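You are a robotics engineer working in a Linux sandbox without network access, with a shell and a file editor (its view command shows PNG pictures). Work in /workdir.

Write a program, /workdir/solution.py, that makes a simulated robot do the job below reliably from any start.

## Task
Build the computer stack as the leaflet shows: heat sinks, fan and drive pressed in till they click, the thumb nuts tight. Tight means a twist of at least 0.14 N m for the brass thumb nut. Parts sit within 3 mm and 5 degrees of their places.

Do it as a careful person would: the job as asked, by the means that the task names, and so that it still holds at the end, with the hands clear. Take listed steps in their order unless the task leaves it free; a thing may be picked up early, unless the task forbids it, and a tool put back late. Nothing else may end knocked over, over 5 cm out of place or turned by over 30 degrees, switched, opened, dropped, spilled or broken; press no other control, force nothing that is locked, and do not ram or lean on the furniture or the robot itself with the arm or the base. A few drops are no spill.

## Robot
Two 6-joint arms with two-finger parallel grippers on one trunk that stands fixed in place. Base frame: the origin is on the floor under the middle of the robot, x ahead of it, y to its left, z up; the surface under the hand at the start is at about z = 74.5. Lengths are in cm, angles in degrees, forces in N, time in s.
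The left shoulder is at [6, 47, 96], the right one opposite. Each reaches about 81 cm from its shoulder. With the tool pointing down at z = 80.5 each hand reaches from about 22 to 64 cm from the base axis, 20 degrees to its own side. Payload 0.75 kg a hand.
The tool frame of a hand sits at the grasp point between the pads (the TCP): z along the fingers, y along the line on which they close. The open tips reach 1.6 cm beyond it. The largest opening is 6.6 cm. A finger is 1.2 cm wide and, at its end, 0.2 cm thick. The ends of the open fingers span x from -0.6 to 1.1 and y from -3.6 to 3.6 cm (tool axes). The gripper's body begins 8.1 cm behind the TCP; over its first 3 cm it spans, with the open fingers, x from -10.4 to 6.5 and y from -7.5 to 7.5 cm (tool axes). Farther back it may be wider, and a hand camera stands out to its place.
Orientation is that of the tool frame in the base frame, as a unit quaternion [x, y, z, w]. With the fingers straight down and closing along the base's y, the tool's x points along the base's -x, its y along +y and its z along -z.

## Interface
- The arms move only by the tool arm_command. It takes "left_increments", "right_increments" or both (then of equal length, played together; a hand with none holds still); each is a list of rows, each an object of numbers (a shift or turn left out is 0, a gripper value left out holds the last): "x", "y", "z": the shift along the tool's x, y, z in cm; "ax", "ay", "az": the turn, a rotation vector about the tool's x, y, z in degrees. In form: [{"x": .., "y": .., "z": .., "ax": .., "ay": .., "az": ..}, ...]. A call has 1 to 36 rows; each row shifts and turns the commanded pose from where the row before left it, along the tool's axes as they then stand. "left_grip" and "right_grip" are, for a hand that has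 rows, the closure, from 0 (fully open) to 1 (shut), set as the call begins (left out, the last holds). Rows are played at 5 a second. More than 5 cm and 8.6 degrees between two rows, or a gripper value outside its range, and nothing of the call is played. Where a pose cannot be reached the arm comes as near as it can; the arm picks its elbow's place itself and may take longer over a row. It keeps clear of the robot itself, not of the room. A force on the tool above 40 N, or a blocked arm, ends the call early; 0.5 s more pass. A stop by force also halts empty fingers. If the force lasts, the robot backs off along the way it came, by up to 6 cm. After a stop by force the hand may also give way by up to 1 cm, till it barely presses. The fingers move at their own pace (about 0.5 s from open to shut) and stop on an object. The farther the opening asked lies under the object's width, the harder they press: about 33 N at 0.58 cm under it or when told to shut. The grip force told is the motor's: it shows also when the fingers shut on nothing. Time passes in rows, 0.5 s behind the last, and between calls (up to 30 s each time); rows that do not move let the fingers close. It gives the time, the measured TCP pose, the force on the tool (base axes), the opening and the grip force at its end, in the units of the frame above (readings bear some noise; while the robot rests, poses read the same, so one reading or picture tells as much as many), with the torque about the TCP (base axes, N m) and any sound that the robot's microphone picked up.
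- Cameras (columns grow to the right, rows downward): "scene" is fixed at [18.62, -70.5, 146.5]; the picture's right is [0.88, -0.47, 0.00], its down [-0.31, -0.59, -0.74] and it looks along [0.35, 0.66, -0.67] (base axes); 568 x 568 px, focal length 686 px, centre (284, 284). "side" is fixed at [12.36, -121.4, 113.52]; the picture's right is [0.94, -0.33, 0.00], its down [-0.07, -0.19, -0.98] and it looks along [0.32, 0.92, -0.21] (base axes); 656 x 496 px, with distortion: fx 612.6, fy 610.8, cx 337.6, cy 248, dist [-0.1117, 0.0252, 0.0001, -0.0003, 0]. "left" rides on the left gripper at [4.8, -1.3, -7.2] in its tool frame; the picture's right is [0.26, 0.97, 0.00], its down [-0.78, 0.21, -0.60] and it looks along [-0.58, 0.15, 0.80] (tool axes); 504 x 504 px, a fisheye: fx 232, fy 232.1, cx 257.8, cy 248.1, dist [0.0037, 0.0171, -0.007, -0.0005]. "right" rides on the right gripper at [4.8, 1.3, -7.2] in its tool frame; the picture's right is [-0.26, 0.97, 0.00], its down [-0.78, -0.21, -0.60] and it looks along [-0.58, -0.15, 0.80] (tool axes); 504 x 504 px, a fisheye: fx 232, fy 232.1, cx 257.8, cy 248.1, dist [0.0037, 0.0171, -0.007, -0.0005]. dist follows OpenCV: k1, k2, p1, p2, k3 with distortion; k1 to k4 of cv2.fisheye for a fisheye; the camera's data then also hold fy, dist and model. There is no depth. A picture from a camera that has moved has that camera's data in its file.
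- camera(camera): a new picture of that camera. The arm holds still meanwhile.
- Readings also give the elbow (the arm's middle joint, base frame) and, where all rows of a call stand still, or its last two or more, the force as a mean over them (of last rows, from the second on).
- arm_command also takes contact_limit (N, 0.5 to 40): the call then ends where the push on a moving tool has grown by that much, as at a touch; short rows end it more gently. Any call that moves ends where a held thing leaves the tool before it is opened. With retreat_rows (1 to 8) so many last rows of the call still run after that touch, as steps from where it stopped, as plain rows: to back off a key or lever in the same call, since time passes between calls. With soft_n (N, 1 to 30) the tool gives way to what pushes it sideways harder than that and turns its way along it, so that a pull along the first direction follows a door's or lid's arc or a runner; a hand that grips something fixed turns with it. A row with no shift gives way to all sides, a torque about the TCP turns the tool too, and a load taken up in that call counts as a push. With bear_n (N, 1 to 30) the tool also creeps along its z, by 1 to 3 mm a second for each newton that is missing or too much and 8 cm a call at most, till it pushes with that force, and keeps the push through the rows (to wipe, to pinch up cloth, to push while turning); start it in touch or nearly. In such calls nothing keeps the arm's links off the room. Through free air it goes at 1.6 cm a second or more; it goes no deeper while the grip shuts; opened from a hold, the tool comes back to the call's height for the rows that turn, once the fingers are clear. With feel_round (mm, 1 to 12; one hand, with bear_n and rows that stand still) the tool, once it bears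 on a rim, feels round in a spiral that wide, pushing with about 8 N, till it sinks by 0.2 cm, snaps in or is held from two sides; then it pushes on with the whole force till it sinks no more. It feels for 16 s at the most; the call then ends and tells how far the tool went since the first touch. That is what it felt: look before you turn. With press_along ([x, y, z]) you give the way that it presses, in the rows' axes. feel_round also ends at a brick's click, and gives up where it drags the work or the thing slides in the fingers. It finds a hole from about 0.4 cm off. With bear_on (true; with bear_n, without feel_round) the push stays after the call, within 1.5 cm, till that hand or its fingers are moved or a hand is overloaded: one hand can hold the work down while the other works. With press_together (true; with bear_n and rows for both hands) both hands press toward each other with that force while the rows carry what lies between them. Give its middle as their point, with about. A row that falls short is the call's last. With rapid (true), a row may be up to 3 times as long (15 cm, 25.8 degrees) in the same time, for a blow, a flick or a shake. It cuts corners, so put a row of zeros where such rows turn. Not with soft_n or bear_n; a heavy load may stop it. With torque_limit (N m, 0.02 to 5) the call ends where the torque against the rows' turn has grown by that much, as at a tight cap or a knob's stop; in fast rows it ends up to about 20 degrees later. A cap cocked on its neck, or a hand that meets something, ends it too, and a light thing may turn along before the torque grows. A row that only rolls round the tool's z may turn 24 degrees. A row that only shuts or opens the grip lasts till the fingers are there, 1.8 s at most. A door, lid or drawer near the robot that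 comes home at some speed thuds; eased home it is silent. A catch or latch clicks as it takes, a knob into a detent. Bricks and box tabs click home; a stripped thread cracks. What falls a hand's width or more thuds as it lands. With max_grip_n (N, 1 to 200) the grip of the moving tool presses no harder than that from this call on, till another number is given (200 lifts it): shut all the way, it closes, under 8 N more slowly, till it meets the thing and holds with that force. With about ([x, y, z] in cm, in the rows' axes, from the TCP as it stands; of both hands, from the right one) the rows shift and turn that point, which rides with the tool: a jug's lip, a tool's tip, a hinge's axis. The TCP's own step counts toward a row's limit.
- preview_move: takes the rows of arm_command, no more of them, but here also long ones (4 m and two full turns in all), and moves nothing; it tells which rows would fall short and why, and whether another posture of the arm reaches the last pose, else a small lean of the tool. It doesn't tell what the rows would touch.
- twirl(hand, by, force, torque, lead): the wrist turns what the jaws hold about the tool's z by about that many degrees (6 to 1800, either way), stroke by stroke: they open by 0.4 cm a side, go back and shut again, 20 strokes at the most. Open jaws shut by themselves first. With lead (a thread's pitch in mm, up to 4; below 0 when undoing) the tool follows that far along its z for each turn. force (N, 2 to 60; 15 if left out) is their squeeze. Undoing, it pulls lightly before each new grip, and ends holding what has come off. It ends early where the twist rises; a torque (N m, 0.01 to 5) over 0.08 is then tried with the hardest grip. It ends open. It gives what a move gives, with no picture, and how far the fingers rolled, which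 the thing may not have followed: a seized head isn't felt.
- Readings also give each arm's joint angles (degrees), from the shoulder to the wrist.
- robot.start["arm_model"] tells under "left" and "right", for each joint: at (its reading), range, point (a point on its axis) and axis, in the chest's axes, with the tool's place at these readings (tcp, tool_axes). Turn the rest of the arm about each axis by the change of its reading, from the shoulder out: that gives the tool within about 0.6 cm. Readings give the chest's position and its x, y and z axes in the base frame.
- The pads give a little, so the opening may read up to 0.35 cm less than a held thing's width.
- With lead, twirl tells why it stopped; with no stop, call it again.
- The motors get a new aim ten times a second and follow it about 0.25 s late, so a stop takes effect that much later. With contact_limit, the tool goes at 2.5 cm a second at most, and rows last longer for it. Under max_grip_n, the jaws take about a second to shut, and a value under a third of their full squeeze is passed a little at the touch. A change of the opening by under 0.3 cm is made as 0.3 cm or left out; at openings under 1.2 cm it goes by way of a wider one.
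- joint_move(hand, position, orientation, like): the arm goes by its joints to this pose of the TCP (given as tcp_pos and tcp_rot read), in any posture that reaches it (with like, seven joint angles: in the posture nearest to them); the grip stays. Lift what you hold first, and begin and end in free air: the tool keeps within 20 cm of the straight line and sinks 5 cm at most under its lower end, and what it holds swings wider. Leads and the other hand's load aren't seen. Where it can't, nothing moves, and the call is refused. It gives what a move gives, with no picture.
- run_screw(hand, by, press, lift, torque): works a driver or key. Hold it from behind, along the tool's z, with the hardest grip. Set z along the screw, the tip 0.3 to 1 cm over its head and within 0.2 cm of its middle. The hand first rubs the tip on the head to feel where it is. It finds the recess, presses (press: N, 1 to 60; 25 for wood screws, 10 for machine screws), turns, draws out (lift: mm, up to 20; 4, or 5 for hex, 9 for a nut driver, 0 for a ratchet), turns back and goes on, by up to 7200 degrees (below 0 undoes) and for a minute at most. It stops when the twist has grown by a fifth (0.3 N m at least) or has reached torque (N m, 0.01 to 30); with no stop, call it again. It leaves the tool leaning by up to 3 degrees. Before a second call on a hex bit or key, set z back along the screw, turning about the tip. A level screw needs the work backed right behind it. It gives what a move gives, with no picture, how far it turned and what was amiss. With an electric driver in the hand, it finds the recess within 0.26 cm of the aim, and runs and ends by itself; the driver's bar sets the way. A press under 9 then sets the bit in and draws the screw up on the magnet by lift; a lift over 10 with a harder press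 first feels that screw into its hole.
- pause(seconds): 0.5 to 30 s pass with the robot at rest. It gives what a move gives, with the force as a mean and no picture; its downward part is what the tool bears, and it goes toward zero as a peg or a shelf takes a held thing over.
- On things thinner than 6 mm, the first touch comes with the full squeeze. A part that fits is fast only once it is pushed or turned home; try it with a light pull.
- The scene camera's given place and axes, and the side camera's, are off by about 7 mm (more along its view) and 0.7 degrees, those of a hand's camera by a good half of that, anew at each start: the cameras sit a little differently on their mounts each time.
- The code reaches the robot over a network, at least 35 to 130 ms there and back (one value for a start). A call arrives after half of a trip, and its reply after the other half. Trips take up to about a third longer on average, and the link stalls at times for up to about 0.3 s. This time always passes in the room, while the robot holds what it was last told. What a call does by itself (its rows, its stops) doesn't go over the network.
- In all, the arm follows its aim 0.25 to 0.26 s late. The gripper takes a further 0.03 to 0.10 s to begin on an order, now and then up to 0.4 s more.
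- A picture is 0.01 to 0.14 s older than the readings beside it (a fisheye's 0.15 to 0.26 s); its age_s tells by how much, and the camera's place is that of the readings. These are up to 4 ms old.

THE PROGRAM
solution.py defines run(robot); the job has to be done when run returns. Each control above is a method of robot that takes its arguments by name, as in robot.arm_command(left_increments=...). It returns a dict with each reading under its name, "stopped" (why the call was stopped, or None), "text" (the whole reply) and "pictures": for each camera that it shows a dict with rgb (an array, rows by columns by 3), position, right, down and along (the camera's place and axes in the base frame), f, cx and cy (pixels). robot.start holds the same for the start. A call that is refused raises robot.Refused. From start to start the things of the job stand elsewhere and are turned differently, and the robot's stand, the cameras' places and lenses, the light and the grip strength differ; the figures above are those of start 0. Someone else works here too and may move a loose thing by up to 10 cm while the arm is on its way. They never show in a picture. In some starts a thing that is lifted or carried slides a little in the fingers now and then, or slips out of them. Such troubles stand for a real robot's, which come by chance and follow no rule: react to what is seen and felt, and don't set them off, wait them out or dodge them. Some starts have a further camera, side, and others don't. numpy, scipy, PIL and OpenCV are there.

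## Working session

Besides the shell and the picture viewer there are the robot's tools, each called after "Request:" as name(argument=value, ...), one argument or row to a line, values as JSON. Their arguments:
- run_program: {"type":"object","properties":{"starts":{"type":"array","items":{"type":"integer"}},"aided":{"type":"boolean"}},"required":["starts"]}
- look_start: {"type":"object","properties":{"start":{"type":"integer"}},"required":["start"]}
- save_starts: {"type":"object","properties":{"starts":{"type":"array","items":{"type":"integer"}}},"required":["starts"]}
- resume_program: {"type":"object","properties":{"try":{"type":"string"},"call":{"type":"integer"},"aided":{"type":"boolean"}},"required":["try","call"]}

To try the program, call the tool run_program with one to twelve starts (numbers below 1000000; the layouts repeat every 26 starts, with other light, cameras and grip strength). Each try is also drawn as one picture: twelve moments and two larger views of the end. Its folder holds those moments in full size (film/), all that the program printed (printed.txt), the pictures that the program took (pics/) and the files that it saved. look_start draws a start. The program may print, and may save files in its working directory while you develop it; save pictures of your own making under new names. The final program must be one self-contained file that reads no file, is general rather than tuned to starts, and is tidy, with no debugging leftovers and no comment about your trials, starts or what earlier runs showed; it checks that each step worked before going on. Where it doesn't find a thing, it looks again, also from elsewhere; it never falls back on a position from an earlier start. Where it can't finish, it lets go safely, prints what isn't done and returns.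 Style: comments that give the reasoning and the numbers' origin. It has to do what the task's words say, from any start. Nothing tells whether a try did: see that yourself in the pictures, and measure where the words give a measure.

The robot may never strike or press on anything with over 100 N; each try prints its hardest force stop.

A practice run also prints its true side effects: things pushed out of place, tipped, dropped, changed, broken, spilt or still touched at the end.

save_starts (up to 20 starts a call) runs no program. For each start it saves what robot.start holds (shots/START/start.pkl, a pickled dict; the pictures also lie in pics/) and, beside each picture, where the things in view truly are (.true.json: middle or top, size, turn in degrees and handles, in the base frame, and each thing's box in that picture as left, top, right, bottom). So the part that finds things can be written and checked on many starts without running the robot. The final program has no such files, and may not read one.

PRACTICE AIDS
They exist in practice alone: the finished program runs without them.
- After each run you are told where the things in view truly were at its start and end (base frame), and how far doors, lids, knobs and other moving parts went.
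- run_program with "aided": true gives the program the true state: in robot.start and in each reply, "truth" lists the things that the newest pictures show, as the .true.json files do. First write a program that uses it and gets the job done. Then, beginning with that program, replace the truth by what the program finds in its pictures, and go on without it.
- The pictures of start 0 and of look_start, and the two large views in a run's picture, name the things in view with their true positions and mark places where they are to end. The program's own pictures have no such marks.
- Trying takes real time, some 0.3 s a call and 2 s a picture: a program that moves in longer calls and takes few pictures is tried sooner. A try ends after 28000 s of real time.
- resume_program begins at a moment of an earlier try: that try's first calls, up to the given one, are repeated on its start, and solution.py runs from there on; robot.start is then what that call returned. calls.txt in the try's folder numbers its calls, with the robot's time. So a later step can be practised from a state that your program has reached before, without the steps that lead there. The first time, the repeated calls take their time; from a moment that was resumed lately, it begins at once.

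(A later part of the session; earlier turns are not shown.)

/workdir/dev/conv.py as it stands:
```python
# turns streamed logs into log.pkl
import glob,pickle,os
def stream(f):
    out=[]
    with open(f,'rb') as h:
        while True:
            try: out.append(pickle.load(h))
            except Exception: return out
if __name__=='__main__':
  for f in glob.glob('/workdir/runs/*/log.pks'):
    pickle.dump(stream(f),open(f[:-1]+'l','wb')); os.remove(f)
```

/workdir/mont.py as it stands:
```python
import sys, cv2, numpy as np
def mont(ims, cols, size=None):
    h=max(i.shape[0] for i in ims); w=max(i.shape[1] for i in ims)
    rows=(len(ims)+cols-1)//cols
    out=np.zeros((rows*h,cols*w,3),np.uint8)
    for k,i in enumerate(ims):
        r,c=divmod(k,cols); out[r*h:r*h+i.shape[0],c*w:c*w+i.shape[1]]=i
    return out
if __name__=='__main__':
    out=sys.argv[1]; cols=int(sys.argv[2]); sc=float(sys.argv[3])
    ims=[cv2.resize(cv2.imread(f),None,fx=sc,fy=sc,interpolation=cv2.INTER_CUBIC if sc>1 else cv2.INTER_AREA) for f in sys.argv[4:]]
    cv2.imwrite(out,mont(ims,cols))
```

```bash
cd /workdir && python dev/conv.py >/dev/null 2>&1; grep -E "grasp|rest |load|trouble|PHOTO|TRUTH|closed|False" runs/037_start91/notes.txt | awk '$1>33' | cut -c1-135 | sed 's/thumb //; s/ heat//' | head -130
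```

```text
35 t88 grasp left drive [42.93 19.23 75.11] 0.00 0.01
39 t94 closed 2.11 2.20 [-0.   -0.04  0.04][0. 0. 0.] True
41 t95 load drive sup 0.72 exp 59 sur 2 [ 0.02 -0.01  0.09][-0.4 -0.  -0. ] [0.33 0.01 2.26]
43 t97 load drive sup 0.76 exp 59 sur 0 [-0.    0.    0.02][-0.  -0.1  0.1] [0.32 0.01 2.28]
43 t97 rest left drive [41.5 17.5 74.5] 0.59
51 t111 grasp left drive [41.24 17.6  75.1 ] 9.98 30.00
55 t117 closed 4.10 4.20 [-0.03 -0.06  0.01][ 0.1 -0.1 -0.6] True
57 t119 load drive sup 0.88 exp 63 sur 0 [ 0.16 -0.02 -0.09][-0.7 -4.5 -0.6] [ 0.5  -0.01  0.9 ]
60 t128 load drive sup 0.79 exp 64 sur 1 [-0.04 -0.01  0.05][0.1 0.3 0.7] [ 0.47 -0.02  0.94]
60 t128 rest left drive [41.2  15.48 75.6 ] 1.80
66 t138 PHOTO drive [41.52 16.   75.6 ] [-1. -0. -0.]
77 t168 TRUTH [('finned drive', [41.7, 15.7, 75.6], 90)]
79 t173 grasp left drive [41.48 15.91 75.6 ] 9.84 30.00
83 t179 closed 4.10 4.20 [-0.09 -0.15 -0.01][ 0.4 -0.2 -0.1] True
85 t180 load drive sup 0.91 exp 31 sur 0 [-0.01  0.02 -0.04][-0.   0.2 -0.1] [0.98 0.02 1.8 ]
88 t192 load drive sup 0.81 exp 31 sur 0 [-0.05 -0.01  0.02][-0.1  0.2  0.3] [0.94 0.01 1.81]
88 t192 rest left drive [38.5  2.5 74.5] 9.51
94 t202 PHOTO drive [38.58  2.49 75.1 ] [0. 0. 1.]
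98 t213 track drive sup 0.35 exp 52 sur 0 False
100 t220 track drive sup 0.25 exp 52 sur 0 False
102 t229 track drive sup 0.16 exp 45 sur 0 False
105 t235 TRUTH [('finned drive', [38.8, 2.2, 75.1], 180)]
109 t252 track drive sup 0.00 exp 71 sur 0 False
109 t252 trouble the drive isn't where it was
120 t290 grasp left nut [34.6   8.75 75.09] 0.00 0.04
124 t296 closed 1.77 1.90 [-0.02  0.    0.02][ 0.  -0.   0.3] True
126 t297 load nut sup 0.62 exp 23 sur 1 [-0.14  0.06  0.17][ 0.5  0.4 -0. ] [-0.03  0.04  2.22]
128 t300 load nut sup 0.75 exp 23 sur 0 [-0.01  0.    0.02][0.  0.1 0. ] [-0.04  0.05  2.24]
128 t300 rest left nut [37.   8.5 74.5] 0.01
136 t313 grasp left nut [37.    8.62 75.1 ] 9.73 30.00
140 t318 closed 1.77 1.90 [0.03 0.04 0.02][-0.1  0.1 -0.1] True
142 t320 load nut sup 0.81 exp 21 sur 0 [0.01 0.03 0.02][ 0.  -0.1  0. ] [0.77 0.03 1.01]
145 t332 load nut sup 0.53 exp 22 sur 1 [-0.11  0.01  0.17][-0.4  2.2 -0.2] [0.7  0.05 1.15]
145 t332 rest left nut [41.5 17.5 75.7] 0.53
152 t351 PHOTO nut [41.4  17.58 75.1 ] [-0. -0. -1.]
162 t376 TRUTH []
164 t381 grasp left nut [41.46 17.58 75.1 ] 9.73 30.00
168 t386 closed 1.77 1.90 [-0.04 -0.03  0.03][ 0.1 -0.1  0.2] True
170 t388 load nut sup 0.75 exp 20 sur 0 [-0.    0.02  0.01][ 0.  -0.1  0. ] [0.66 0.02 1.  ]
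173 t398 load nut sup 0.51 exp 25 sur 1 [ 0.28 -0.01 -0.1 ][-0.1 -5.3 -0. ] [0.85 0.01 0.96]
173 t398 rest left nut [41.2  15.48 75.45] 0.46
179 t408 PHOTO nut [41.45 15.92 75.45] [0. 1. 0.]
190 t438 TRUTH []
192 t443 grasp left nut [41.71 16.37 75.45] 9.83 30.00
196 t448 closed 1.77 1.90 [-0.04 -0.04 -0.01][ 0.  -0.2  0.2] True
198 t450 load nut sup 0.69 exp 14 sur 1 [ 0.21 -0.01 -0.38][ 0.  -9.6 -0. ] [ 0.92 -0.01  1.58]
201 t461 load nut sup 0.76 exp 20 sur 5 [-0.99 -0.04 -0.8 ][-0.7 12.7  1.3] [ 0.26 -0.01  0.54]
201 t461 rest left nut [41.4  15.86 75.45] None
206 t483 trouble the nut doesn't come down on the table
208 t488 load nut sup 0.62 exp 24 sur 6 [0.81 0.   0.68][ 0.6 14.7 -2.8] [ 1.2  -0.03  1.14]
210 t494 load nut sup 0.59 exp 24 sur 0 [ 0. -0. -0.][ 0.  -0.4 -0.1] [ 1.19 -0.03  1.14]
210 t494 rest left nut [39.7   7.98 75.45] 0.20
219 t510 grasp left fan [64.51  7.67 75.09] 18.92 38.02
224 t518 closed 5.02 5.46 [-0.    0.04  0.01][-0.2  0.2 -0. ] True
226 t519 load fan sup 0.30 exp 96 sur 1 [0.01 0.   0.04][-0.3  0.6  0.1] [1.16 0.02 2.07]
228 t527 load fan sup 0.29 exp 97 sur 0 [0.01 0.01 0.04][0.1 0.4 0.1] [1.16 0.01 2.07]
228 t527 rest left fan [37.   1.  74.5] 0.46
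233 t536 trouble the fan doesn't come down on the table
235 t539 load fan sup 0.27 exp 96 sur 5 [-0.08  0.02  0.11][ 0.2  3.1 -0.1] [1.16 0.01 2.08]
235 t539 rest left fan [31.  -2.  74.5] 2.08
245 t563 grasp right large sink [62.03 -8.95 75.31] 14.81 38.01
249 t569 closed 2.51 2.60 [0.06 0.03 0.02][-0.  0. -0.] True
251 t570 load large sink sup 0.84 exp 51 sur 1 [ 0.03 -0.02  0.05][-0.2  0.1 -0.1] [ 0.84 -0.02  2.13]
253 t575 load large sink sup 0.81 exp 47 sur 0 [-0.01  0.01 -0.02][ 0.  -0.2  0.1] [ 0.83 -0.01  2.12]
253 t575 track frame sup 0.37 exp 144 sur 1 False
257 t595 rest right large sink [35.5  7.  74.5] 5.89
266 t617 grasp right large sink [35.66  7.29 75.3 ] 9.76 30.00
270 t622 closed 2.51 2.60 [0.02 0.13 0.01][-0.2  0.1 -0. ] True
272 t624 load large sink sup 0.62 exp 34 sur 1 [ 0.1  -0.01 -0.15][-0.7  1.   0.3] [0.81 0.01 0.59]
274 t632 load large sink sup 0.67 exp 34 sur 2 [-0.17 -0.02  0.32][ 0.7 -0.4  0.1] [ 0.63 -0.02  0.91]
274 t632 rest right large sink [37.7 -8.  75.8] 25.16
280 t643 PHOTO large sink [38.56 -8.04 75.8 ] [-0. -1. -0.]
291 t676 TRUTH [('large sink', [38.6, -8.2, 75.8], 90)]
293 t684 grasp right large sink [38.3  -8.04 75.8 ] 11.17 30.00
297 t690 closed 2.51 2.60 [-0.01  0.01  0.01][ 0. -0. -0.] True
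299 t691 load large sink sup 0.85 exp 31 sur 1 [ 0.04  0.02 -0.05][-0.2 -0.1 -0.1] [1.24 0.03 1.81]
302 t703 load large sink sup 0.81 exp 33 sur 0 [-0.05  0.01  0.09][-0.1  0.1 -0.5] [1.19 0.03 1.9 ]
302 t703 rest right large sink [38.5 -5.  74.5] 21.93
308 t712 PHOTO large sink [38.51 -4.95 75.3 ] [0. 0. 1.]
319 t748 TRUTH [('large sink', [38.8, -5.1, 75.3], 180)]
322 t762 grasp right large sink [38.51 -4.92 75.3 ] 9.91 30.00
326 t767 closed 2.51 2.60 [0.19 0.21 0.  ][-0.6  0.6  0.1] True
328 t769 load large sink sup 0.70 exp 41 sur 2 [ 0.27  0.02 -0.22][-0.4  0.5  0.1] [0.9  0.03 0.5 ]
331 t780 load large sink sup 0.81 exp 42 sur 1 [-0.15 -0.    0.25][ 0.8 -2.1 -0.1] [0.74 0.02 0.78]
331 t780 rest right large sink [37.7 -8.  75.8] 25.15
341 t802 grasp right large sink [38.35 -8.05 75.8 ] 10.86 30.00
346 t808 closed 2.51 2.60 [ 0.03 -0.04  0.04][ 0.1  0.1 -0.1] True
348 t810 load large sink sup 0.85 exp 35 sur 0 [ 0.05  0.04 -0.03][ 0.6 -3.1 -0.8] [1.11 0.01 1.53]
351 t821 load large sink sup 0.68 exp 35 sur 0 [-0.04  0.01  0.02][0.  0.8 0.2] [1.09 0.03 1.54]
351 t821 rest right large sink [38.5 -5.  74.5] 21.89
357 t831 PHOTO large sink [38.65 -4.93 75.3 ] [0. 0. 1.]
368 t866 TRUTH [('large sink', [38.9, -5.1, 75.3], 0)]
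371 t878 grasp right small sink [57.36 -4.42 75.22] 9.65 25.97
376 t885 closed 1.29 1.40 [-0.    0.06  0.  ][-0.1 -0.   0. ] True
378 t887 load small sink sup 0.72 exp 24 sur 0 [-0.05 -0.01  0.02][0.  0.3 0. ] [ 0.75 -0.01  2.12]
380 t891 load small sink sup 0.71 exp 24 sur 0 [-0.03 -0.    0.03][0.1 0.4 0.1] [ 0.73 -0.02  2.15]
380 t891 rest right small sink [35.5  7.  74.5] 1.07
389 t912 grasp left small sink [35.5  7.1 75.2] 9.72 30.00
393 t918 closed 1.29 1.40 [-0.02  0.03 -0.01][-0.1 -0.1 -0.1] True
395 t919 load small sink sup 0.89 exp 16 sur 1 [ 0.02 -0.01 -0.03][-0.1 -1.   0.3] [ 0.66 -0.    0.72]
398 t932 load small sink sup 0.85 exp 16 sur 0 [-0.08  0.    0.05][ 0.1  2.1 -0.2] [ 0.61 -0.    0.75]
401 t947 load small sink sup 0.94 exp 14 sur 0 [ 0.08 -0.01 -0.15][-0.1  0.5  0.4] [0.7  0.   0.59]
401 t947 rest left small sink [35.5  7.1 75.9] None
407 t959 PHOTO small sink [35.5  7.1 75.2] [-0. -0. -1.]
416 t985 track top panel sup 0.24 exp 89 sur 0 False
417 t985 TRUTH [('small sink', [35.8, 6.7, 75.2], 0)]
419 t994 grasp left small sink [35.52  6.87 75.23] 9.72 30.00
423 t1000 closed 1.29 1.40 [-0.03  0.07  0.02][-0.   0.  -0.1] True
425 t1001 load small sink sup 0.91 exp 16 sur 0 [-0.01 -0.   -0.02][-0.  -0.5  0.1] [ 0.62 -0.    0.74]
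428 t1014 load small sink sup 0.84 exp 16 sur 1 [-0.05  0.    0.03][ 0.1  1.4 -0.1] [ 0.59 -0.    0.76]
431 t1029 load small sink sup 0.91 exp 14 sur 0 [ 0.03  0.   -0.02][0.  0.1 0. ] [ 0.62 -0.    0.74]
431 t1029 rest left small sink [35.52  6.88 75.93] None
437 t1040 PHOTO small sink [35.52  6.87 75.23] [-0. -0. -1.]
442 t1052 track fan sup 0.33 exp 100 sur 9 False
446 t1067 track top panel sup 0.24 exp 85 sur 0 False
447 t1067 TRUTH [('small sink', [35.8, 6.6, 75.2], 0)]
449 t1076 grasp left small sink [35.53  6.74 75.27] 9.72 30.00
453 t1082 closed 1.29 1.40 [-0.13  0.1  -0.01][-0.3 -0.3 -0.1] True
455 t1083 load small sink sup 0.91 exp 16 sur 1 [-0.06 -0.01 -0.04][-0.1 -0.7  0.3] [ 0.65 -0.    0.79]
458 t1095 load small sink sup 0.82 exp 16 sur 1 [-0.05  0.    0.03][ 0.1  1.5 -0.2] [ 0.62 -0.    0.81]
461 t1112 load small sink sup 0.87 exp 14 sur 0 [ 0.02 -0.   -0.02][0.  0.1 0. ] [ 0.64 -0.    0.79]
461 t1112 rest left small sink [35.52  6.75 75.97] None
467 t1124 PHOTO small sink [35.53  6.74 75.27] [-0. -0. -1.]
476 t1149 track top panel sup 0.23 exp 88 sur 1 False
477 t1149 TRUTH [('small sink', [35.9, 6.5, 75.2], 0)]
479 t1154 grasp left small sink [35.58  6.7  75.26] 0.00 1.10
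483 t1159 closed 1.29 1.40 [ 0.03 -0.01  0.05][ 0.1  0.1 -0.1] True
485 t1160 load small sink sup 0.73 exp 26 sur 1 [0.05 0.01 0.03][-0.1 -0.3  0.2] [0.47 0.02 2.56]
487 t1162 load small sink sup 0.75 exp 26 sur 0 [-0.01 -0.01  0.02][-0.2  0.   0.1] [0.47 0.02 2.57]
487 t1162 rest left small sink [35.5  7.  74.5] 1.07
```

```bash
cd /workdir; ls; wc -l src/*; cat solution.py; ls runs 2>/dev/null | tail -5; cat build.py
```

```text
__pycache__
build.py
crop.py
dev
mont.py
pics
runs
shots
solution.py
src
start0
v
   108 src/a_geometry.py
   383 src/b_picture.py
   210 src/c_models.py
   253 src/d_arm.py
     7 src/doc.txt
   182 src/e_map.py
   241 src/f_finder.py
   287 src/g_scene.py
   407 src/h_plan.py
   287 src/i_hands.py
   381 src/j_job.py
  2746 total
exec(open('/workdir/dev/harness.py').read())
ORDER=(DRIVE,NUT,FAN,LARGE_SINK,SMALL_SINK)
exec(open('/workdir/dev/xflip.py').read())
036_start98
036_start99
037_start91
037_start94
037_start99
# concatenates src/*.py into a self-contained program; usage: build.py [out]
import glob,sys,re
parts=[open('/workdir/src/doc.txt').read()]
for f in sorted(glob.glob('/workdir/src/*.py')):
    parts.append(''.join(l for l in open(f) if not l.rstrip().endswith('#DEV')))
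text=parts[0].rstrip()+'\n\n'+'\n\n\n'.join(p.strip('\n') for p in parts[1:])+'\n'
assert 'NOTE(' not in text
for n,l in enumerate(text.split('\n')):
    if len(l)>100: print('long line',n+1,l[:60])
compile(text,'solution.py','exec')
open(sys.argv[1] if len(sys.argv)>1 else '/workdir/solution.py','w').write(text); print(len(text.split('\n')),'lines')
```

```bash
cd /workdir; cat dev/harness.py; cat dev/core.py; cat dev/st.py; cat dev/conv.py; ls runs/037_start91 | head -30; head -c 1500 runs/037_start91/calls.txt
```

```text
# development harness: solution.py execs this; src is snapshotted at the start of each try
exec(open('/workdir/dev/core.py').read())
sys.path.insert(0,'/workdir/dev'); from rec import Rec
import traceback,resource
os.makedirs('fits',exist_ok=True)
_log=open('notes.txt','w'); _S=dict(n=0,t=0,pic=-1,truth=None,job=None)
def _f(x):
    if isinstance(x,Fit): return 'sup %.2f exp %.0f sur %.0f'%(x.support,x.expected,x.surprise)
    if isinstance(x,float) or isinstance(x,np.floating): return '%.2f'%x
    if isinstance(x,list) and x and isinstance(x[0],Fit): return '(%.2f %.2f)'%(x[0].support,x[1].support)
    if isinstance(x,np.ndarray) and x.shape==(6,): return str(x[:3])+str((x[3:]/DEG).round(1))
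    return str(x)
def NOTE(tag,*a):
    if tag=='call':
        r=a[1]; _S['t']=r['time']; extra=[l for l in r['text'].split('\n') if not l.startswith(('left','right','chest','time','truth'))]
        if not(extra or r['stopped']): return
        a=(a[0],r['stopped'],' | '.join(extra)[:400])
    rec=_S['rec']; n=len(rec.log)-1
    if tag=='joints':
        pickle.dump((n,)+a,_jl); _jl.flush(); return
    if tag=='audit':
        if a[1]==len(STEPS) and globals().get('AUDIT'): audit(a[0])
        return
    if tag=='step':
        _states[n]=snapshot(a[0]); pickle.dump(_states,open('states.pkl','wb')); a=a[1:]
    if tag in('load','check') or (tag=='track' and (not a[2] or (a[0]=='frame' and a[1].pose[2,3]<24))):
        try: cv2.imwrite(f'fits/{n:04d}_{tag}_{a[0].replace(" ","")}.jpg',label(draw([a[1]],300,gain=1.3),f'{n} {tag} {a[0][:7]} {a[1].support:.2f}'))
        except Exception as e: pass
    if tag=='check': a=a+(a[1].twist,)
    line=f"{n} t{_S['t']:.0f} {tag} "+' '.join(_f(x) for x in a)
    _log.write(line+'\n'); _log.flush()
_states={}; _jl=open('joints.pkl','wb')
def audit(job):
    arm=job.builder
    def curve(n,d):
        out=[]; j0=arm.reading('joint angles')[-1]
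        for k in range(n):
            arm.command=arm.command@pose(about_z(d)); arm._play([{'az':d},{'x':0.},{'x':0.}])
            out.append((j0-arm.reading('joint angles')[-1],arm.reading('wrist_torque')[2]))
            if abs(out[-1][1])>.4: break
        return ' '.join('%.1f:%.2f'%o for o in out)
    for i in range(15,19):
        frame=job.find(FRAME); nut=apply(frame.pose,STEPS[i][1])
        wound=arm.posture(pose(DOWN,nut+(0.55+TIP)*UP)); wound[5]=ROLL_RANGE*DEG; tool=arm.forward(wound)[0]
        job.travel(arm,at_height(tool,CLEAR),2.9); job.go(arm,shift(z=1.0)@tool,step=1.,learn=.6)
        nut=job.centre_on(nut,.3); NOTE('AUD free',curve(3,1.5)); arm.grip(0)
        NOTE('AUD fwd' if i%2 else 'AUD back',curve(14,1.5 if i%2 else -1.0),arm.opening)
        job.release(arm,2.9,CLEAR-arm.tool[2,3]); job.scene.map.loosen(frame,NUDGE); arm.grip(6.6); job.check_seat(i)
def snapshot(job):
    sc=job.scene
    return pickle.dumps(dict(arms=[{k:getattr(a,k) for k in('offsets','mount','command','bias','tint')} for a in job.arms],
        things=[(t.kind.name,t.pose,t.on_table,t.misses,t.setbacks) for t in sc.map.things],cov=sc.map.covariance,floor=sc.floor.__dict__,
        built=sc.built,hints={k.name:v for k,v in job.hints.items()},active=job.active and job.active.hand,rounds=job.rounds))
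def restore(rec,state=True):
    job=Job(rec); job.link.readings=rec.now
    if not state: return job
    S=pickle.load(open(f'/workdir/runs/{RESUME[0]}/states.pkl','rb')); st=pickle.loads(S[max(k for k in S if k<=RESUME[1]+1)]); sc=job.scene
    for a,d in zip(job.arms,st['arms']): a.__dict__.update(d)
    K={k.name:k for k in KINDS}
    for n,p,o,m,b in st['things']:
        t=Thing(K[n],sc.models[K[n]],p); t.misses,t.setbacks=m,b; sc.map.things.append(t)
    sc.map.covariance=st['cov']; sc.floor=Floor.__new__(Floor); sc.floor.__dict__.update(st['floor'])
    sc.set_built(st['built']); job.hints={K[k]:v for k,v in st['hints'].items()}
    job.active={a.hand:a for a in job.arms}.get(st['active']); job.rounds=st['rounds']
    return job
# practice of the recovery: lets a carried part go at a random point of its way
import random
_rng=random.Random(); _travel,_play=Hands.travel,Arm._play
def _travel2(self,arm,target,opening=None):
    D=globals().get('DROPS'); l=arm.load
    if D and l and not getattr(l,'rolled',0):
        l.rolled=1; done=_S.setdefault('dropped',{})
        _S['drop']=_rng.random()<D.get(l.kind.name,D.get('any',0)) and done.get(l.kind,0)<(l.kind.count+1)//2
        if _S['drop']: done[l.kind]=done.get(l.kind,0)+1
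    return _travel(self,arm,target,opening)
def _play2(self,rows,opening=None,**k):
    if _S.get('drop') and self.load and len(rows)>=4:
        _S['drop']=False; n=_rng.randint(1,min(len(rows)-3,20))
        _play(self,rows[:n]); NOTE('DROP',self.load.kind.name,(self.tool@self.load.pose)[:3,3],angle_between((self.tool@self.load.pose)[:3,2],UP))
        _play(self,rows[n:n+3],min(self.opening+0.35,6.6)); _play(self,[{'x':0.}],6.6); _play(self,[{'x':0.}],0)
        T=self.link.robot.camera(camera='scene').get('truth',[]); NOTE('TRUTH',[(t['centre'],t['tilt']) for t in T if NAMES.get(t['name'],t['name']).endswith(self.load.kind.name)])
        self.guess_command(); return False
    return _play(self,rows,opening,**k)
Hands.travel,Arm._play=_travel2,_play2
_run=run
def run(robot):
    rec=_S['rec']=Rec(robot)
    if 'RESUME' in globals():
        old=pickle.load(open(f'/workdir/runs/{RESUME[0]}/log.pkl','rb'))[0][2]
        for p in old['pictures'].values(): p['rgb']=cv2.imdecode(p['rgb'],1)[...,::-1]
        rec.now=robot.start; rec.start=old; rec.log=[('start',{},old)]+[('skip',{},{})]*RESUME[1]
    t0=time.time(); c0=time.process_time()
    try: (globals().get('experiment') or _run)(rec)
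    except Exception: traceback.print_exc(file=sys.stdout)
    print('calls',len(rec.log),'sim %.0f real %.0f cpu %.0f mem %d'%(_S['t'],time.time()-t0,time.process_time()-c0,resource.getrusage(0).ru_maxrss//1024))
    rec.save()
# loads the src modules into one namespace for offline work
import os
os.environ['OMP_NUM_THREADS']=os.environ['OPENBLAS_NUM_THREADS']='1'
import glob,pickle,sys,json,time
sys.path.insert(0,'/workdir')
for _f in sorted(glob.glob('/workdir/src/*.py')): exec(compile(open(_f).read(),_f,'exec'),globals())
from mont import mont
np.set_printoptions(precision=2,suppress=True,linewidth=200)
def draw(fits,sc=3,box=None,pic=None,gain=1.0):
    pic=pic or fits[0].picture
    S=[f.sighting()[0] for f in fits]
    px=np.vstack([s.pixels for s in S]+[np.zeros((0,2))])
    if box is None:
        if len(px): box=np.r_[px.min(0)-12,px.max(0)+12]
        else: box=[0,0,504,504]
    x0,y0,x1,y1=[int(v) for v in box]
    if sc>20: sc=sc/max(x1-x0,y1-y0)
    M=np.array([[sc,0,-(x0-.5)*sc-.5],[0,sc,-(y0-.5)*sc-.5]])
    rgb=255*(pic.rgb/255)**(1/gain)
    im=cv2.warpAffine(np.ascontiguousarray(rgb[...,::-1]).astype(np.uint8),M,(int((x1-x0)*sc),int((y1-y0)*sc)),flags=cv2.INTER_CUBIC)
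    for s in S:
        if len(s.pixels)<1: continue
        o,st=s.match(1.5)
        for p,a,b in zip(s.pixels@M[:,:2].T+M[:,2],o,st):
            cv2.circle(im,(int(p[0]*8),int(p[1]*8)),8,(0,220,0) if abs(a)<.7 and b>5 else (0,0,255),-1,cv2.LINE_AA,3)
    return im
def label(im,t):
    cv2.putText(im,t,(3,14),0,.45,(0,0,0),3); cv2.putText(im,t,(3,14),0,.45,(0,255,255),1); return im
def tpose(t): return pose(about_z(t['yaw']),[t['centre'][0],t['centre'][1],t['foot_top_z'][0]])
def rpose(r,h): return pose(Rotation.from_quat(r[h+'_tcp_rot']).as_matrix(),r[h+'_tcp_pos'])
MR=np.array([[.2564,.9666,0],[-.7759,.2056,-.5964],[-.5764,.1531,.8027]]).T
def mount0(h):
    R=MR if h=='left' else np.diag([1,-1,1])@MR@np.diag([-1,1,1])
    return pose(Rotation.from_matrix(R).as_matrix(),[4.83,-1.28 if h=='left' else 1.28,-7.25])

from scipy.optimize import least_squares
class Replay:
    """stands in for the robot: gives the logged views lazily"""
    def __init__(s,run):
        s.log=pickle.load(open(f'/workdir/runs/{run}/log.pkl','rb')); s.start=s.log[0][2]
        s.start['pictures']={h:s.shot(p) for h,p in s.start['pictures'].items()}
        s.old=run.startswith('012'); s.link=Link(s); s.arms={h:Arm(s.link,h) for h in('left','right')}
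        s.cams=[(n,list(e[2]['pictures'])[0]) for n,e in enumerate(s.log) if e[0]=='camera']
        for h,a in s.arms.items():
            n=[n for n,c in s.cams if c==h][:1]
            p=s.shot(s.log[n[0]][2]['pictures'][h]) if n and not run.startswith('012') else s.start['pictures'][h]
            f=Fit(Picture(p),finger_model(6.6),inverse(a.mount),spread(.45,.3)).search(); a.mount=inverse(f.pose); a.finger_support=f.support
        s.truth=list({(t['name'],tuple(t['centre'])):t for e in s.log[:33] for t in e[2].get('truth',[])}.values())
        s.high=[n for n,h in s.cams if h in s.arms and s.before(n)[h+'_tcp_pos'][2]>92]
    def shot(s,p): return dict(p,rgb=cv2.imdecode(p['rgb'],1)[...,::-1]) if p['rgb'].ndim<3 else p
    def before(s,n):
        while s.log[n][0]=='camera': n-=1
        return s.log[n][2]
    def view(s,n):
        s.link.readings=s.before(n); (h,p),=s.log[n][2]['pictures'].items()
        v=View(s.arms[h],s.shot(p)); v.truth=s.log[n][2].get('truth'); v.opening=s.arms[h].opening; return v
    def survey(s): return [s.view(n) for n in (s.high[:6] if s.old else s.high[2:13])]
def grid(ims,cols,out='/workdir/v/a.png'):
    H=max(i.shape[0] for i in ims);W=max(i.shape[1] for i in ims)
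    ims=[np.pad(i,((0,H-i.shape[0]),(0,W-i.shape[1]),(0,0))) for i in ims]
    while len(ims)%cols: ims.append(ims[0]*0)
    cv2.imwrite(out,np.vstack([np.hstack(ims[i:i+cols]) for i in range(0,len(ims),cols)]))
NAMES={'stack frame':'frame','vented top panel':'top panel','small fan':'fan','finned drive':'drive'}
def compare(things,truth):
    out=[];used=set();errs=[]
    for t in truth:
        n=NAMES.get(t['name'],t['name']); c=[x for x in things if x.kind.name==n]
        b=min(c,key=lambda x:length(x.middle-t['centre']),default=None)
        if b is None or length((b.middle-t['centre'])[:2])>2: out.append(f"MISSING {n} {t['centre']} tilt {t['tilt']}"); continue
        used.add(b); errs.append(b.middle-t['centre']); tilt=angle_between(b.pose[:3,2],UP)
        dy=wrap(heading(b.pose[:3,0])-t['yaw'],b.kind.period) if b.kind.period else 0
        if abs(dy)>5 or abs(tilt-t['tilt'])>3 or abs(errs[-1][2])>.25: out.append(f"OFF {n} yaw {dy:.0f} tilt {tilt:.0f}/{t['tilt']} dz {errs[-1][2]:.2f}")
    out+=[f"EXTRA {x.kind.name} {x.middle.round(1)}" for x in things if x not in used and x.kind is not NUT]
    return f"nuts {sum(x.kind is NUT for x in things)} maxerr {np.abs(errs).max(0)} "+'; '.join(out)
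def floor_im(sc,k=1):
    h=sc.floor.heights.copy(); im=np.dstack([(255-np.minimum(h*60,150)-h*3).astype(np.uint8)]*3); im[~sc.floor.station,0]//=2
    for t in sc.map.things:
        im[raise_heights(np.zeros_like(h),t.model,t.pose)>0]=(0,0,255) if t.kind is not NUT else (0,160,0)
    return np.ascontiguousarray(im.transpose(1,0,2)[::-1,::-1][40:,20:-40])
TRACE=[]
def NOTE(*a): TRACE.append(a)
# restores the job's state of a logged run offline: job,R=load(run,n); job.view(n)
exec(open('/workdir/dev/core.py').read())
def NOTE(tag,*a):
    if tag in SHOW: print(tag,*['sup %.2f exp %.0f sur %.0f'%(x.support,x.expected,x.surprise) if isinstance(x,Fit) else x for x in a])
SHOW=set()
def load(run,n):
    R=Replay(run); job=Job(R); R.link=job.link; R.arms={a.hand:a for a in job.arms}
    S=pickle.load(open(f'/workdir/runs/{run}/states.pkl','rb')); st=pickle.loads(S[max(k for k in S if k<=n)]); sc=job.scene
    for a,d in zip(job.arms,st['arms']): a.__dict__.update(d)
    K={k.name:k for k in KINDS}
    for nm,p,o,m,b in st['things']:
        t=Thing(K[nm],sc.models[K[nm]],p); t.misses,t.setbacks=m,b; sc.map.things.append(t)
    sc.map.covariance=st['cov']; sc.floor=Floor.__new__(Floor); sc.floor.__dict__.update(st['floor']); sc.set_built(st['built'])
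    return job,R
# turns streamed logs into log.pkl
import glob,pickle,os
def stream(f):
    out=[]
    with open(f,'rb') as h:
        while True:
            try: out.append(pickle.load(h))
            except Exception: return out
if __name__=='__main__':
  for f in glob.glob('/workdir/runs/*/log.pks'):
    pickle.dump(stream(f),open(f[:-1]+'l','wb')); os.remove(f)
calls.txt
film
film.png
fits
joints.pkl
log.pkl
notes.txt
pics
printed.txt
solution.py
states.pkl
1 0.9 s joint_move
2 5.7 s arm_command
3 6.5 s joint_move
4 8.9 s arm_command
5 12.4 s arm_command
6 12.5 s camera
7 16.1 s arm_command
8 20.2 s arm_command
9 20.3 s camera
10 21.3 s arm_command
11 21.4 s camera
12 25.0 s arm_command
13 25.1 s camera
14 26.8 s arm_command
15 26.9 s camera
16 28.6 s arm_command
17 28.7 s camera
18 31.8 s arm_command
19 31.9 s camera
20 33.8 s arm_command
21 33.9 s camera
22 37.9 s arm_command
23 41.4 s arm_command
24 41.5 s camera
25 43.8 s arm_command
26 43.9 s camera
27 45.8 s arm_command
28 45.9 s camera
29 47.6 s arm_command
30 47.7 s camera
31 50.2 s arm_command
32 50.3 s camera
33 84.3 s arm_command
34 88.4 s arm_command
35 88.5 s camera
36 90.0 s arm_command
37 91.3 s arm_command
38 92.5 s arm_command
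39 93.5 s arm_command
40 95.1 s arm_command
41 95.2 s camera
42 97.1 s arm_command
43 97.2 s camera
44 99.4 s arm_command
45 100.8 s arm_command
46 102.5 s arm_command
47 103.5 s arm_command
48 104.4 s arm_command
49 106.1 s arm_command
50 111.3 s arm_command
51 111.4 s camera
52 113.0 s arm_command
53 114.3 s arm_command
54 115.9 s arm_command
55 117.4 s arm_command
56 118.8 s arm_command
57 118.9 s camera
58 127.6 s arm_command
59 128.4 s arm_command
60 128.4 s camera
61 131.2 s arm_command
62 132.6 s arm_command
63 134.2 s arm_command
64 135.2 s arm_command
65 136.2 s arm_command
66 137.8 s arm_command
67 139.1 s arm_command
68 147.0 s arm_command
69 148.0 s arm_command
70 148.1 s camera
71 154.3 s arm_command
72 154.3 s camera
73 162.4
```

```bash
cd /workdir; cat src/doc.txt src/a_geometry.py src/c_models.py
```

```text
"""Builds the computer stack as the leaflet shows it.

The hand cameras map the table. Edge models of the parts, fitted to the pictures,
give the parts' poses and at the same time the errors of the arms. The left arm
pulls the frame within its reach and builds; parts that lie too far off are first
set down nearer. Each part is measured in the fingers before it goes in.
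"""
from itertools import product

import cv2
import numpy as np
from scipy import ndimage
from scipy.linalg import block_diag
from scipy.spatial.transform import Rotation

# ---------------------------------------------------------------------------
# Poses: 4 x 4 matrices, lengths in cm
# ---------------------------------------------------------------------------

DEG = np.pi / 180
UP = np.array([0.0, 0.0, 1.0])
AXES = np.vstack([np.eye(3), -np.eye(3)])


def turn(vector):
    """The rotation matrix of a rotation vector in radians."""
    return cv2.Rodrigues(np.asarray(vector, float))[0]


def turn_vector(rotation):
    return Rotation.from_matrix(rotation).as_rotvec()


def about_z(degrees):
    return turn([0, 0, degrees * DEG])


def pose(rotation=np.eye(3), place=(0, 0, 0)):
    matrix = np.eye(4)
    matrix[:3, :3] = rotation
    matrix[:3, 3] = place
    return matrix


def shift(x=0.0, y=0.0, z=0.0):
    return pose(place=(x, y, z))


def inverse(matrix):
    return pose(matrix[:3, :3].T, -matrix[:3, :3].T @ matrix[:3, 3])


def squared_up(matrix):
    """The same pose with the rounding errors taken out of its rotation."""
    return pose(Rotation.from_matrix(matrix[:3, :3]).as_matrix(), matrix[:3, 3])


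def apply(matrix, points):
    return np.asarray(points, float) @ matrix[:3, :3].T + matrix[:3, 3]


def from_twist(twist):
    """A pose from three shifts and a rotation vector."""
    return pose(turn(twist[3:]), twist[:3])


def to_twist(matrix):
    return np.r_[matrix[:3, 3], turn_vector(matrix[:3, :3])]


def spread(shifts, turns):
    """A twist's covariance from deviations in cm and degrees (each one number or three)."""
    return np.diag(np.r_[np.broadcast_to(shifts, 3), np.broadcast_to(turns, 3) * DEG] ** 2)


def in_own_axes(doubt, where):
    """A covariance given in the base's axes, in those of a pose."""
    both = block_diag(where[:3, :3], where[:3, :3])
    return both.T @ doubt @ both


def unit(vectors):
    vectors = np.asarray(vectors, float)
    return vectors / (np.linalg.norm(vectors, axis=-1, keepdims=True) + 1e-12)


def length(vector):
    return float(np.linalg.norm(vector))


def wrap(degrees, period=360):
    return (degrees + period / 2) % period - period / 2


def heading(vector):
    return float(np.arctan2(vector[1], vector[0]) / DEG)


def angle_between(a, b):
    return float(np.arccos(np.clip(unit(a) @ unit(b), -1, 1)) / DEG)


def turn_between(a, b):
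    """The angle in degrees by which two poses are turned against each other."""
    return length(turn_vector(a[:3, :3].T @ b[:3, :3])) / DEG


def swing(a, b):
    """The shortest rotation that takes direction a to direction b; about x if they are opposed."""
    return turn(unit(np.cross(a, b) + (1e-7, 0, 0)) * angle_between(a, b) * DEG)


def upward(where):
    """The one of a pose's own six axes that points most nearly up."""
    return AXES[(AXES @ where[2, :3]).argmax()]
# ---------------------------------------------------------------------------
# The parts. Sizes are in cm, measured by fitting these models to close-ups.
# Each part's origin lies in the middle of its underside. The frame's x runs to
# the right in the leaflet, with the orange stripe in front (at -y).
# ---------------------------------------------------------------------------

PLATE_TOP = 1.13
POST_TOP = 7.42
POSTS = [(-5.6, -2.2), (5.6, -2.2), (-5.6, 2.2), (5.6, 2.2)]
STUDS = [(-3.8, -2.3), (2.0, -2.3), (-3.8, 2.3), (2.0, 2.3)]
BOARD = 0.16                      # thickness of the two circuit boards
MAIN_LEVEL = PLATE_TOP + 0.55     # undersides above the table, once built
ADDON_LEVEL = PLATE_TOP + 3.0
PANEL_LEVEL = ADDON_LEVEL + BOARD + 2.2


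def frame_model():
    model = Model()
    model.rectangle(0, 0, PLATE_TOP, 7.5, 4.2, BRIGHT, corner=0.6)
    model.block(0, 0, 0, PLATE_TOP, 7.5, 4.2)
    model.rectangle(0, -3.645, PLATE_TOP, 6.58, 0.335, WARM)
    for x, y in POSTS:
        model.rod(x, y, PLATE_TOP + 0.3, POST_TOP - 0.5, 0.275, DARK, count=14)
        model.drum(x, y, PLATE_TOP, POST_TOP - 0.4, 0.275)
        model.circle(x, y, POST_TOP, 0.19, EITHER, count=10)
    for x, y in STUDS:
        model.drum(x, y, PLATE_TOP, MAIN_LEVEL, 0.29)
        for z in (PLATE_TOP, MAIN_LEVEL - 0.05):
            model.circle(x, y, z, 0.29, WARM, count=12, weight=0.7)
    return model


def add_socket(model, x, y, height, half_x, half_y):
    """A white rim, 0.225 thick, on a board."""
    model.rectangle(x, y, BOARD + height, half_x, half_y, BRIGHT)
    model.rectangle(x, y, BOARD + height, half_x - 0.225, half_y - 0.225, DARK, weight=0.4)
    for side in (-1, 1):
        model.block(x + side * (half_x - 0.11), y, BOARD, BOARD + height, 0.11, half_y)
        model.block(x, y + side * (half_y - 0.11), BOARD, BOARD + height, half_x, 0.11)


def main_model():
    model = Model()
    model.rectangle(0, 0, BOARD, 4.4, 2.9, DARK, corner=0.4)
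    model.block(0, 0, 0, BOARD, 4.4, 2.9)
    for x, y in STUDS:
        model.circle(x, y, BOARD, 0.324, WARM + BRIGHT / 2, count=12)
    add_socket(model, -1.0, 1.0, 0.5, 1.55, 1.55)
    add_socket(model, 3.2, 0.2, 0.5, 0.95, 0.95)
    for x, half, height in ((-2.55, 0.8, 1.35), (-0.85, 0.7, 1.55), (0.75, 0.7, 1.55)):
        model.rectangle(x, -2.1, BOARD + height, half, 0.8, BRIGHT)
        model.block(x, -2.1, BOARD, BOARD + height, half, 0.8)
    return model


def addon_model():
    model = Model()
    model.rectangle(0, 0, BOARD, 6.4, 2.95, PURPLE, corner=0.4)
    model.block(0, 0, 0, BOARD, 6.4, 2.95)
    for x, y in POSTS:
        model.circle(x, y, BOARD, 0.496, YELLOW, count=14)
        model.circle(x, y, BOARD, 0.32, DARK / 2 - YELLOW, count=12)
    model.circle(-2.3, 0, BOARD, 1.738, YELLOW, count=36)
    add_socket(model, -2.3, 0, 0.4, 2.25, 2.25)
    add_socket(model, 2.7, 0, 0.4, 1.35, 2.35)
    model.block(0.6, 0, BOARD, BOARD + 0.82, 0.25, 1.8)
    return model


def slots_model():
    """The panel's slots. Over the frame's plate, which is as white, they show better than it."""
    model = Model()
    for x, side in product(np.arange(-5, 6) * 0.7, (-1, 1)):
        edge = x + side * 0.133
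        model.line((edge, -1.4, 0.3), (edge, 1.4, 0.3), (-side, 0, 0), DARK, 0.7, count=5)
        model.line((x - 0.03, side * 1.66, 0.3), (x + 0.03, side * 1.66, 0.3),
                   (0, -side, 0), DARK, count=1)
    return model


def panel_model():
    model = slots_model()
    model.rectangle(0, 0, 0.3, 6.4, 2.95, BRIGHT, corner=0.4)
    model.block(0, 0, 0, 0.3, 6.4, 2.95)
    for x, y in POSTS:
        model.circle(x, y, 0.3, 0.335, DARK, count=14)
    return model


def spacer_model(height, look):
    model = Model(step=0.17)
    model.tube(0.7, 0.32, height, look, look)
    return model


def nut_model():
    """A knurled head on a narrow collar. Its top may glare white, and its bore be lit."""
    head, model = Model(step=0.17), Model()
    head.tube(0.955, 0.305, 0.9, WARM + DARK / 2, EITHER, bore_weight=0.4)
    model.include(head, z=0.3)
    model.drum(0, 0, 0, 0.3, 0.55)
    return model


def finned_model(half_x, half_y, height, look, teeth, foot=0.0):
    """A block with pins or fins. The drive's stands on a black board, its foot."""
    body, model = Model(step=0.15), Model()
    body.box(half_x, half_y, height - foot, look, teeth=teeth)
    model.include(body, z=foot)
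    model.solids[:, 2] = 0
    return model


def fan_model():
    model = Model()
    model.box(2.0, 2.0, 1.2, DARK, corner=0.25)
    model.circle(0, 0, 1.2, 0.68, BRIGHT, count=24)
    for x in (-1.6, 1.6):
        for y in (-1.6, 1.6):
            model.circle(x, y, 1.2, 0.14, DARK, count=6, weight=0.5)
    return model


# The fingers are V-shaped blades. Their ends are 1 cm wide, and the middle of
# an end lies a little toward the camera from the tool's axis.
TIP = 1.64
PAD_X = 0.36
FULL_OPENING = 6.6


def finger_model(opening):
    """The three edges of each finger that its camera sees against the room."""
    model = Model()
    for side in (-1, 1):
        inner = side * opening / 2
        model.line((0.76, inner, TIP), (-0.04, inner, TIP), (0, side, -1), DARK, 2, count=8)
        model.line((-0.12, inner, TIP), (-2.546, inner + side * 0.672, -5), (1, 0, 0), DARK,
                   count=40)
        model.line((0.845, inner + side * 0.234, TIP), (1.575, inner + side * 1.796, -2),
                   (-1, 0, 0), DARK, count=25)
    return model


def finger_hulls(opening):
    """Corners of convex pieces, in the tool's axes, that cover the fingers."""
    blade = [(0.85, 0, TIP), (0.85, 0.24, TIP), (-0.12, 0, TIP), (-0.12, 0.24, TIP),
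             (-2.8, 0.7, -5.7), (-2.8, 2.6, -5.7), (1.95, 0.55, -3.8), (1.95, 2.6, -3.8)]
    knuckle = [(x, y, z) for x, z in ((1.7, -3.7), (2.7, -4.2), (3.1, -5.2), (2.7, -8.5),
                                      (-2.5, -8.5), (-2.5, -5.5)) for y in (0.6, 3.0)]
    return [(np.array(piece) + (0, opening / 2, 0)) * (1, side, 1)
            for piece in (blade, knuckle) for side in (-1, 1)]


class Kind:
    """A sort of thing: its model, its size, how many there are and how it repeats.

    period is the turn in degrees after which it looks the same (0 if round).
    colour names its class of pixels, and hues the range its blob's hue lies in.
    """

    def __init__(self, name, model, size, count, period, colour=None, hues=(-180, 180)):
        self.name, self.model, self.size = name, model, np.array(size, float)
        self.count, self.period, self.colour, self.hues = count, period, colour, hues

    def height(self, up):
        """How high it is with one of its own axes pointing up."""
        return np.abs(up) @ self.size

    def placed(self, rotation, middle):
        return pose(rotation, middle) @ shift(z=-self.size[2] / 2)

    def turned(self, rotation):
        """A turn about its middle, in its own axes."""
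        return self.placed(rotation, self.size[2] / 2 * UP)


FRAME = Kind("frame", frame_model(), (15, 8.4, POST_TOP), 1, 360, "warm", (12, 39))
MAIN = Kind("main board", main_model(), (8.8, 5.8, 1.7), 1, 360, "dark")
ADDON = Kind("add-on board", addon_model(), (12.8, 5.9, 1.0), 1, 360, "purple")
PANEL = Kind("top panel", panel_model(), (12.8, 5.9, 0.3), 1, 180, "striped")
FAN = Kind("fan", fan_model(), (4, 4, 1.2), 1, 90, "dark")
DRIVE = Kind("drive", finned_model(1.1, 2.1, 1.2, RED, (5, 0), 0.18), (2.2, 4.2, 1.2), 1, 180,
             "red")
LARGE_SINK = Kind("large heat sink", finned_model(1.3, 1.3, 1.6, BLUE, (7, 7)), (2.6, 2.6, 1.6), 1,
                  90, "blue")
SMALL_SINK = Kind("small heat sink", finned_model(0.7, 0.7, 1.4, WARM, (4, 4)), (1.4, 1.4, 1.4), 1,
                  90, "warm", (10, 28))
LONG_SPACER = Kind("long spacer", spacer_model(3.0, DARK), (1.4, 1.4, 3.0), 4, 0, "dark")
SHORT_SPACER = Kind("short spacer", spacer_model(2.2, YELLOW), (1.4, 1.4, 2.2), 4, 0,
                    "warm", (38, 70))
NUT = Kind("thumb nut", nut_model(), (1.9, 1.9, 1.2), 4, 0, "warm", (28, 48))
BOARDS = (MAIN, ADDON, PANEL)
SPACERS = (LONG_SPACER, SHORT_SPACER)
SMALL_PARTS = (FAN, DRIVE, LARGE_SINK, SMALL_SINK, LONG_SPACER, SHORT_SPACER, NUT)
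KINDS = (FRAME, ADDON, PANEL, MAIN) + SMALL_PARTS
SNAPPING = (LARGE_SINK, SMALL_SINK, FAN, DRIVE)

# The leaflet's steps: the part, its place in the frame's axes, and the height at which its
# underside meets the pins, the socket's rim or the post that guides it there.
ON_MAIN, ON_ADDON = MAIN_LEVEL + BOARD, ADDON_LEVEL + BOARD
STEPS = ([(MAIN, (0, 0, MAIN_LEVEL), MAIN_LEVEL + 0.5),
          (LARGE_SINK, (-1.0, 1.0, ON_MAIN + 0.1), ON_MAIN + 0.5),
          (SMALL_SINK, (3.2, 0.2, ON_MAIN + 0.1), ON_MAIN + 0.5)]
         + [(LONG_SPACER, (x, y, PLATE_TOP), POST_TOP) for x, y in POSTS]
         + [(ADDON, (0, 0, ADDON_LEVEL), POST_TOP),
            (FAN, (-2.3, 0, ON_ADDON), ON_ADDON + 0.4),
            (DRIVE, (2.7, 0, ON_ADDON), ON_ADDON + 0.4)]
         + [(SHORT_SPACER, (x, y, ON_ADDON), POST_TOP) for x, y in POSTS]
         + [(PANEL, (0, 0, PANEL_LEVEL), POST_TOP)]
         + [(NUT, (x, y, PANEL_LEVEL + 0.3), POST_TOP) for x, y in POSTS])
```

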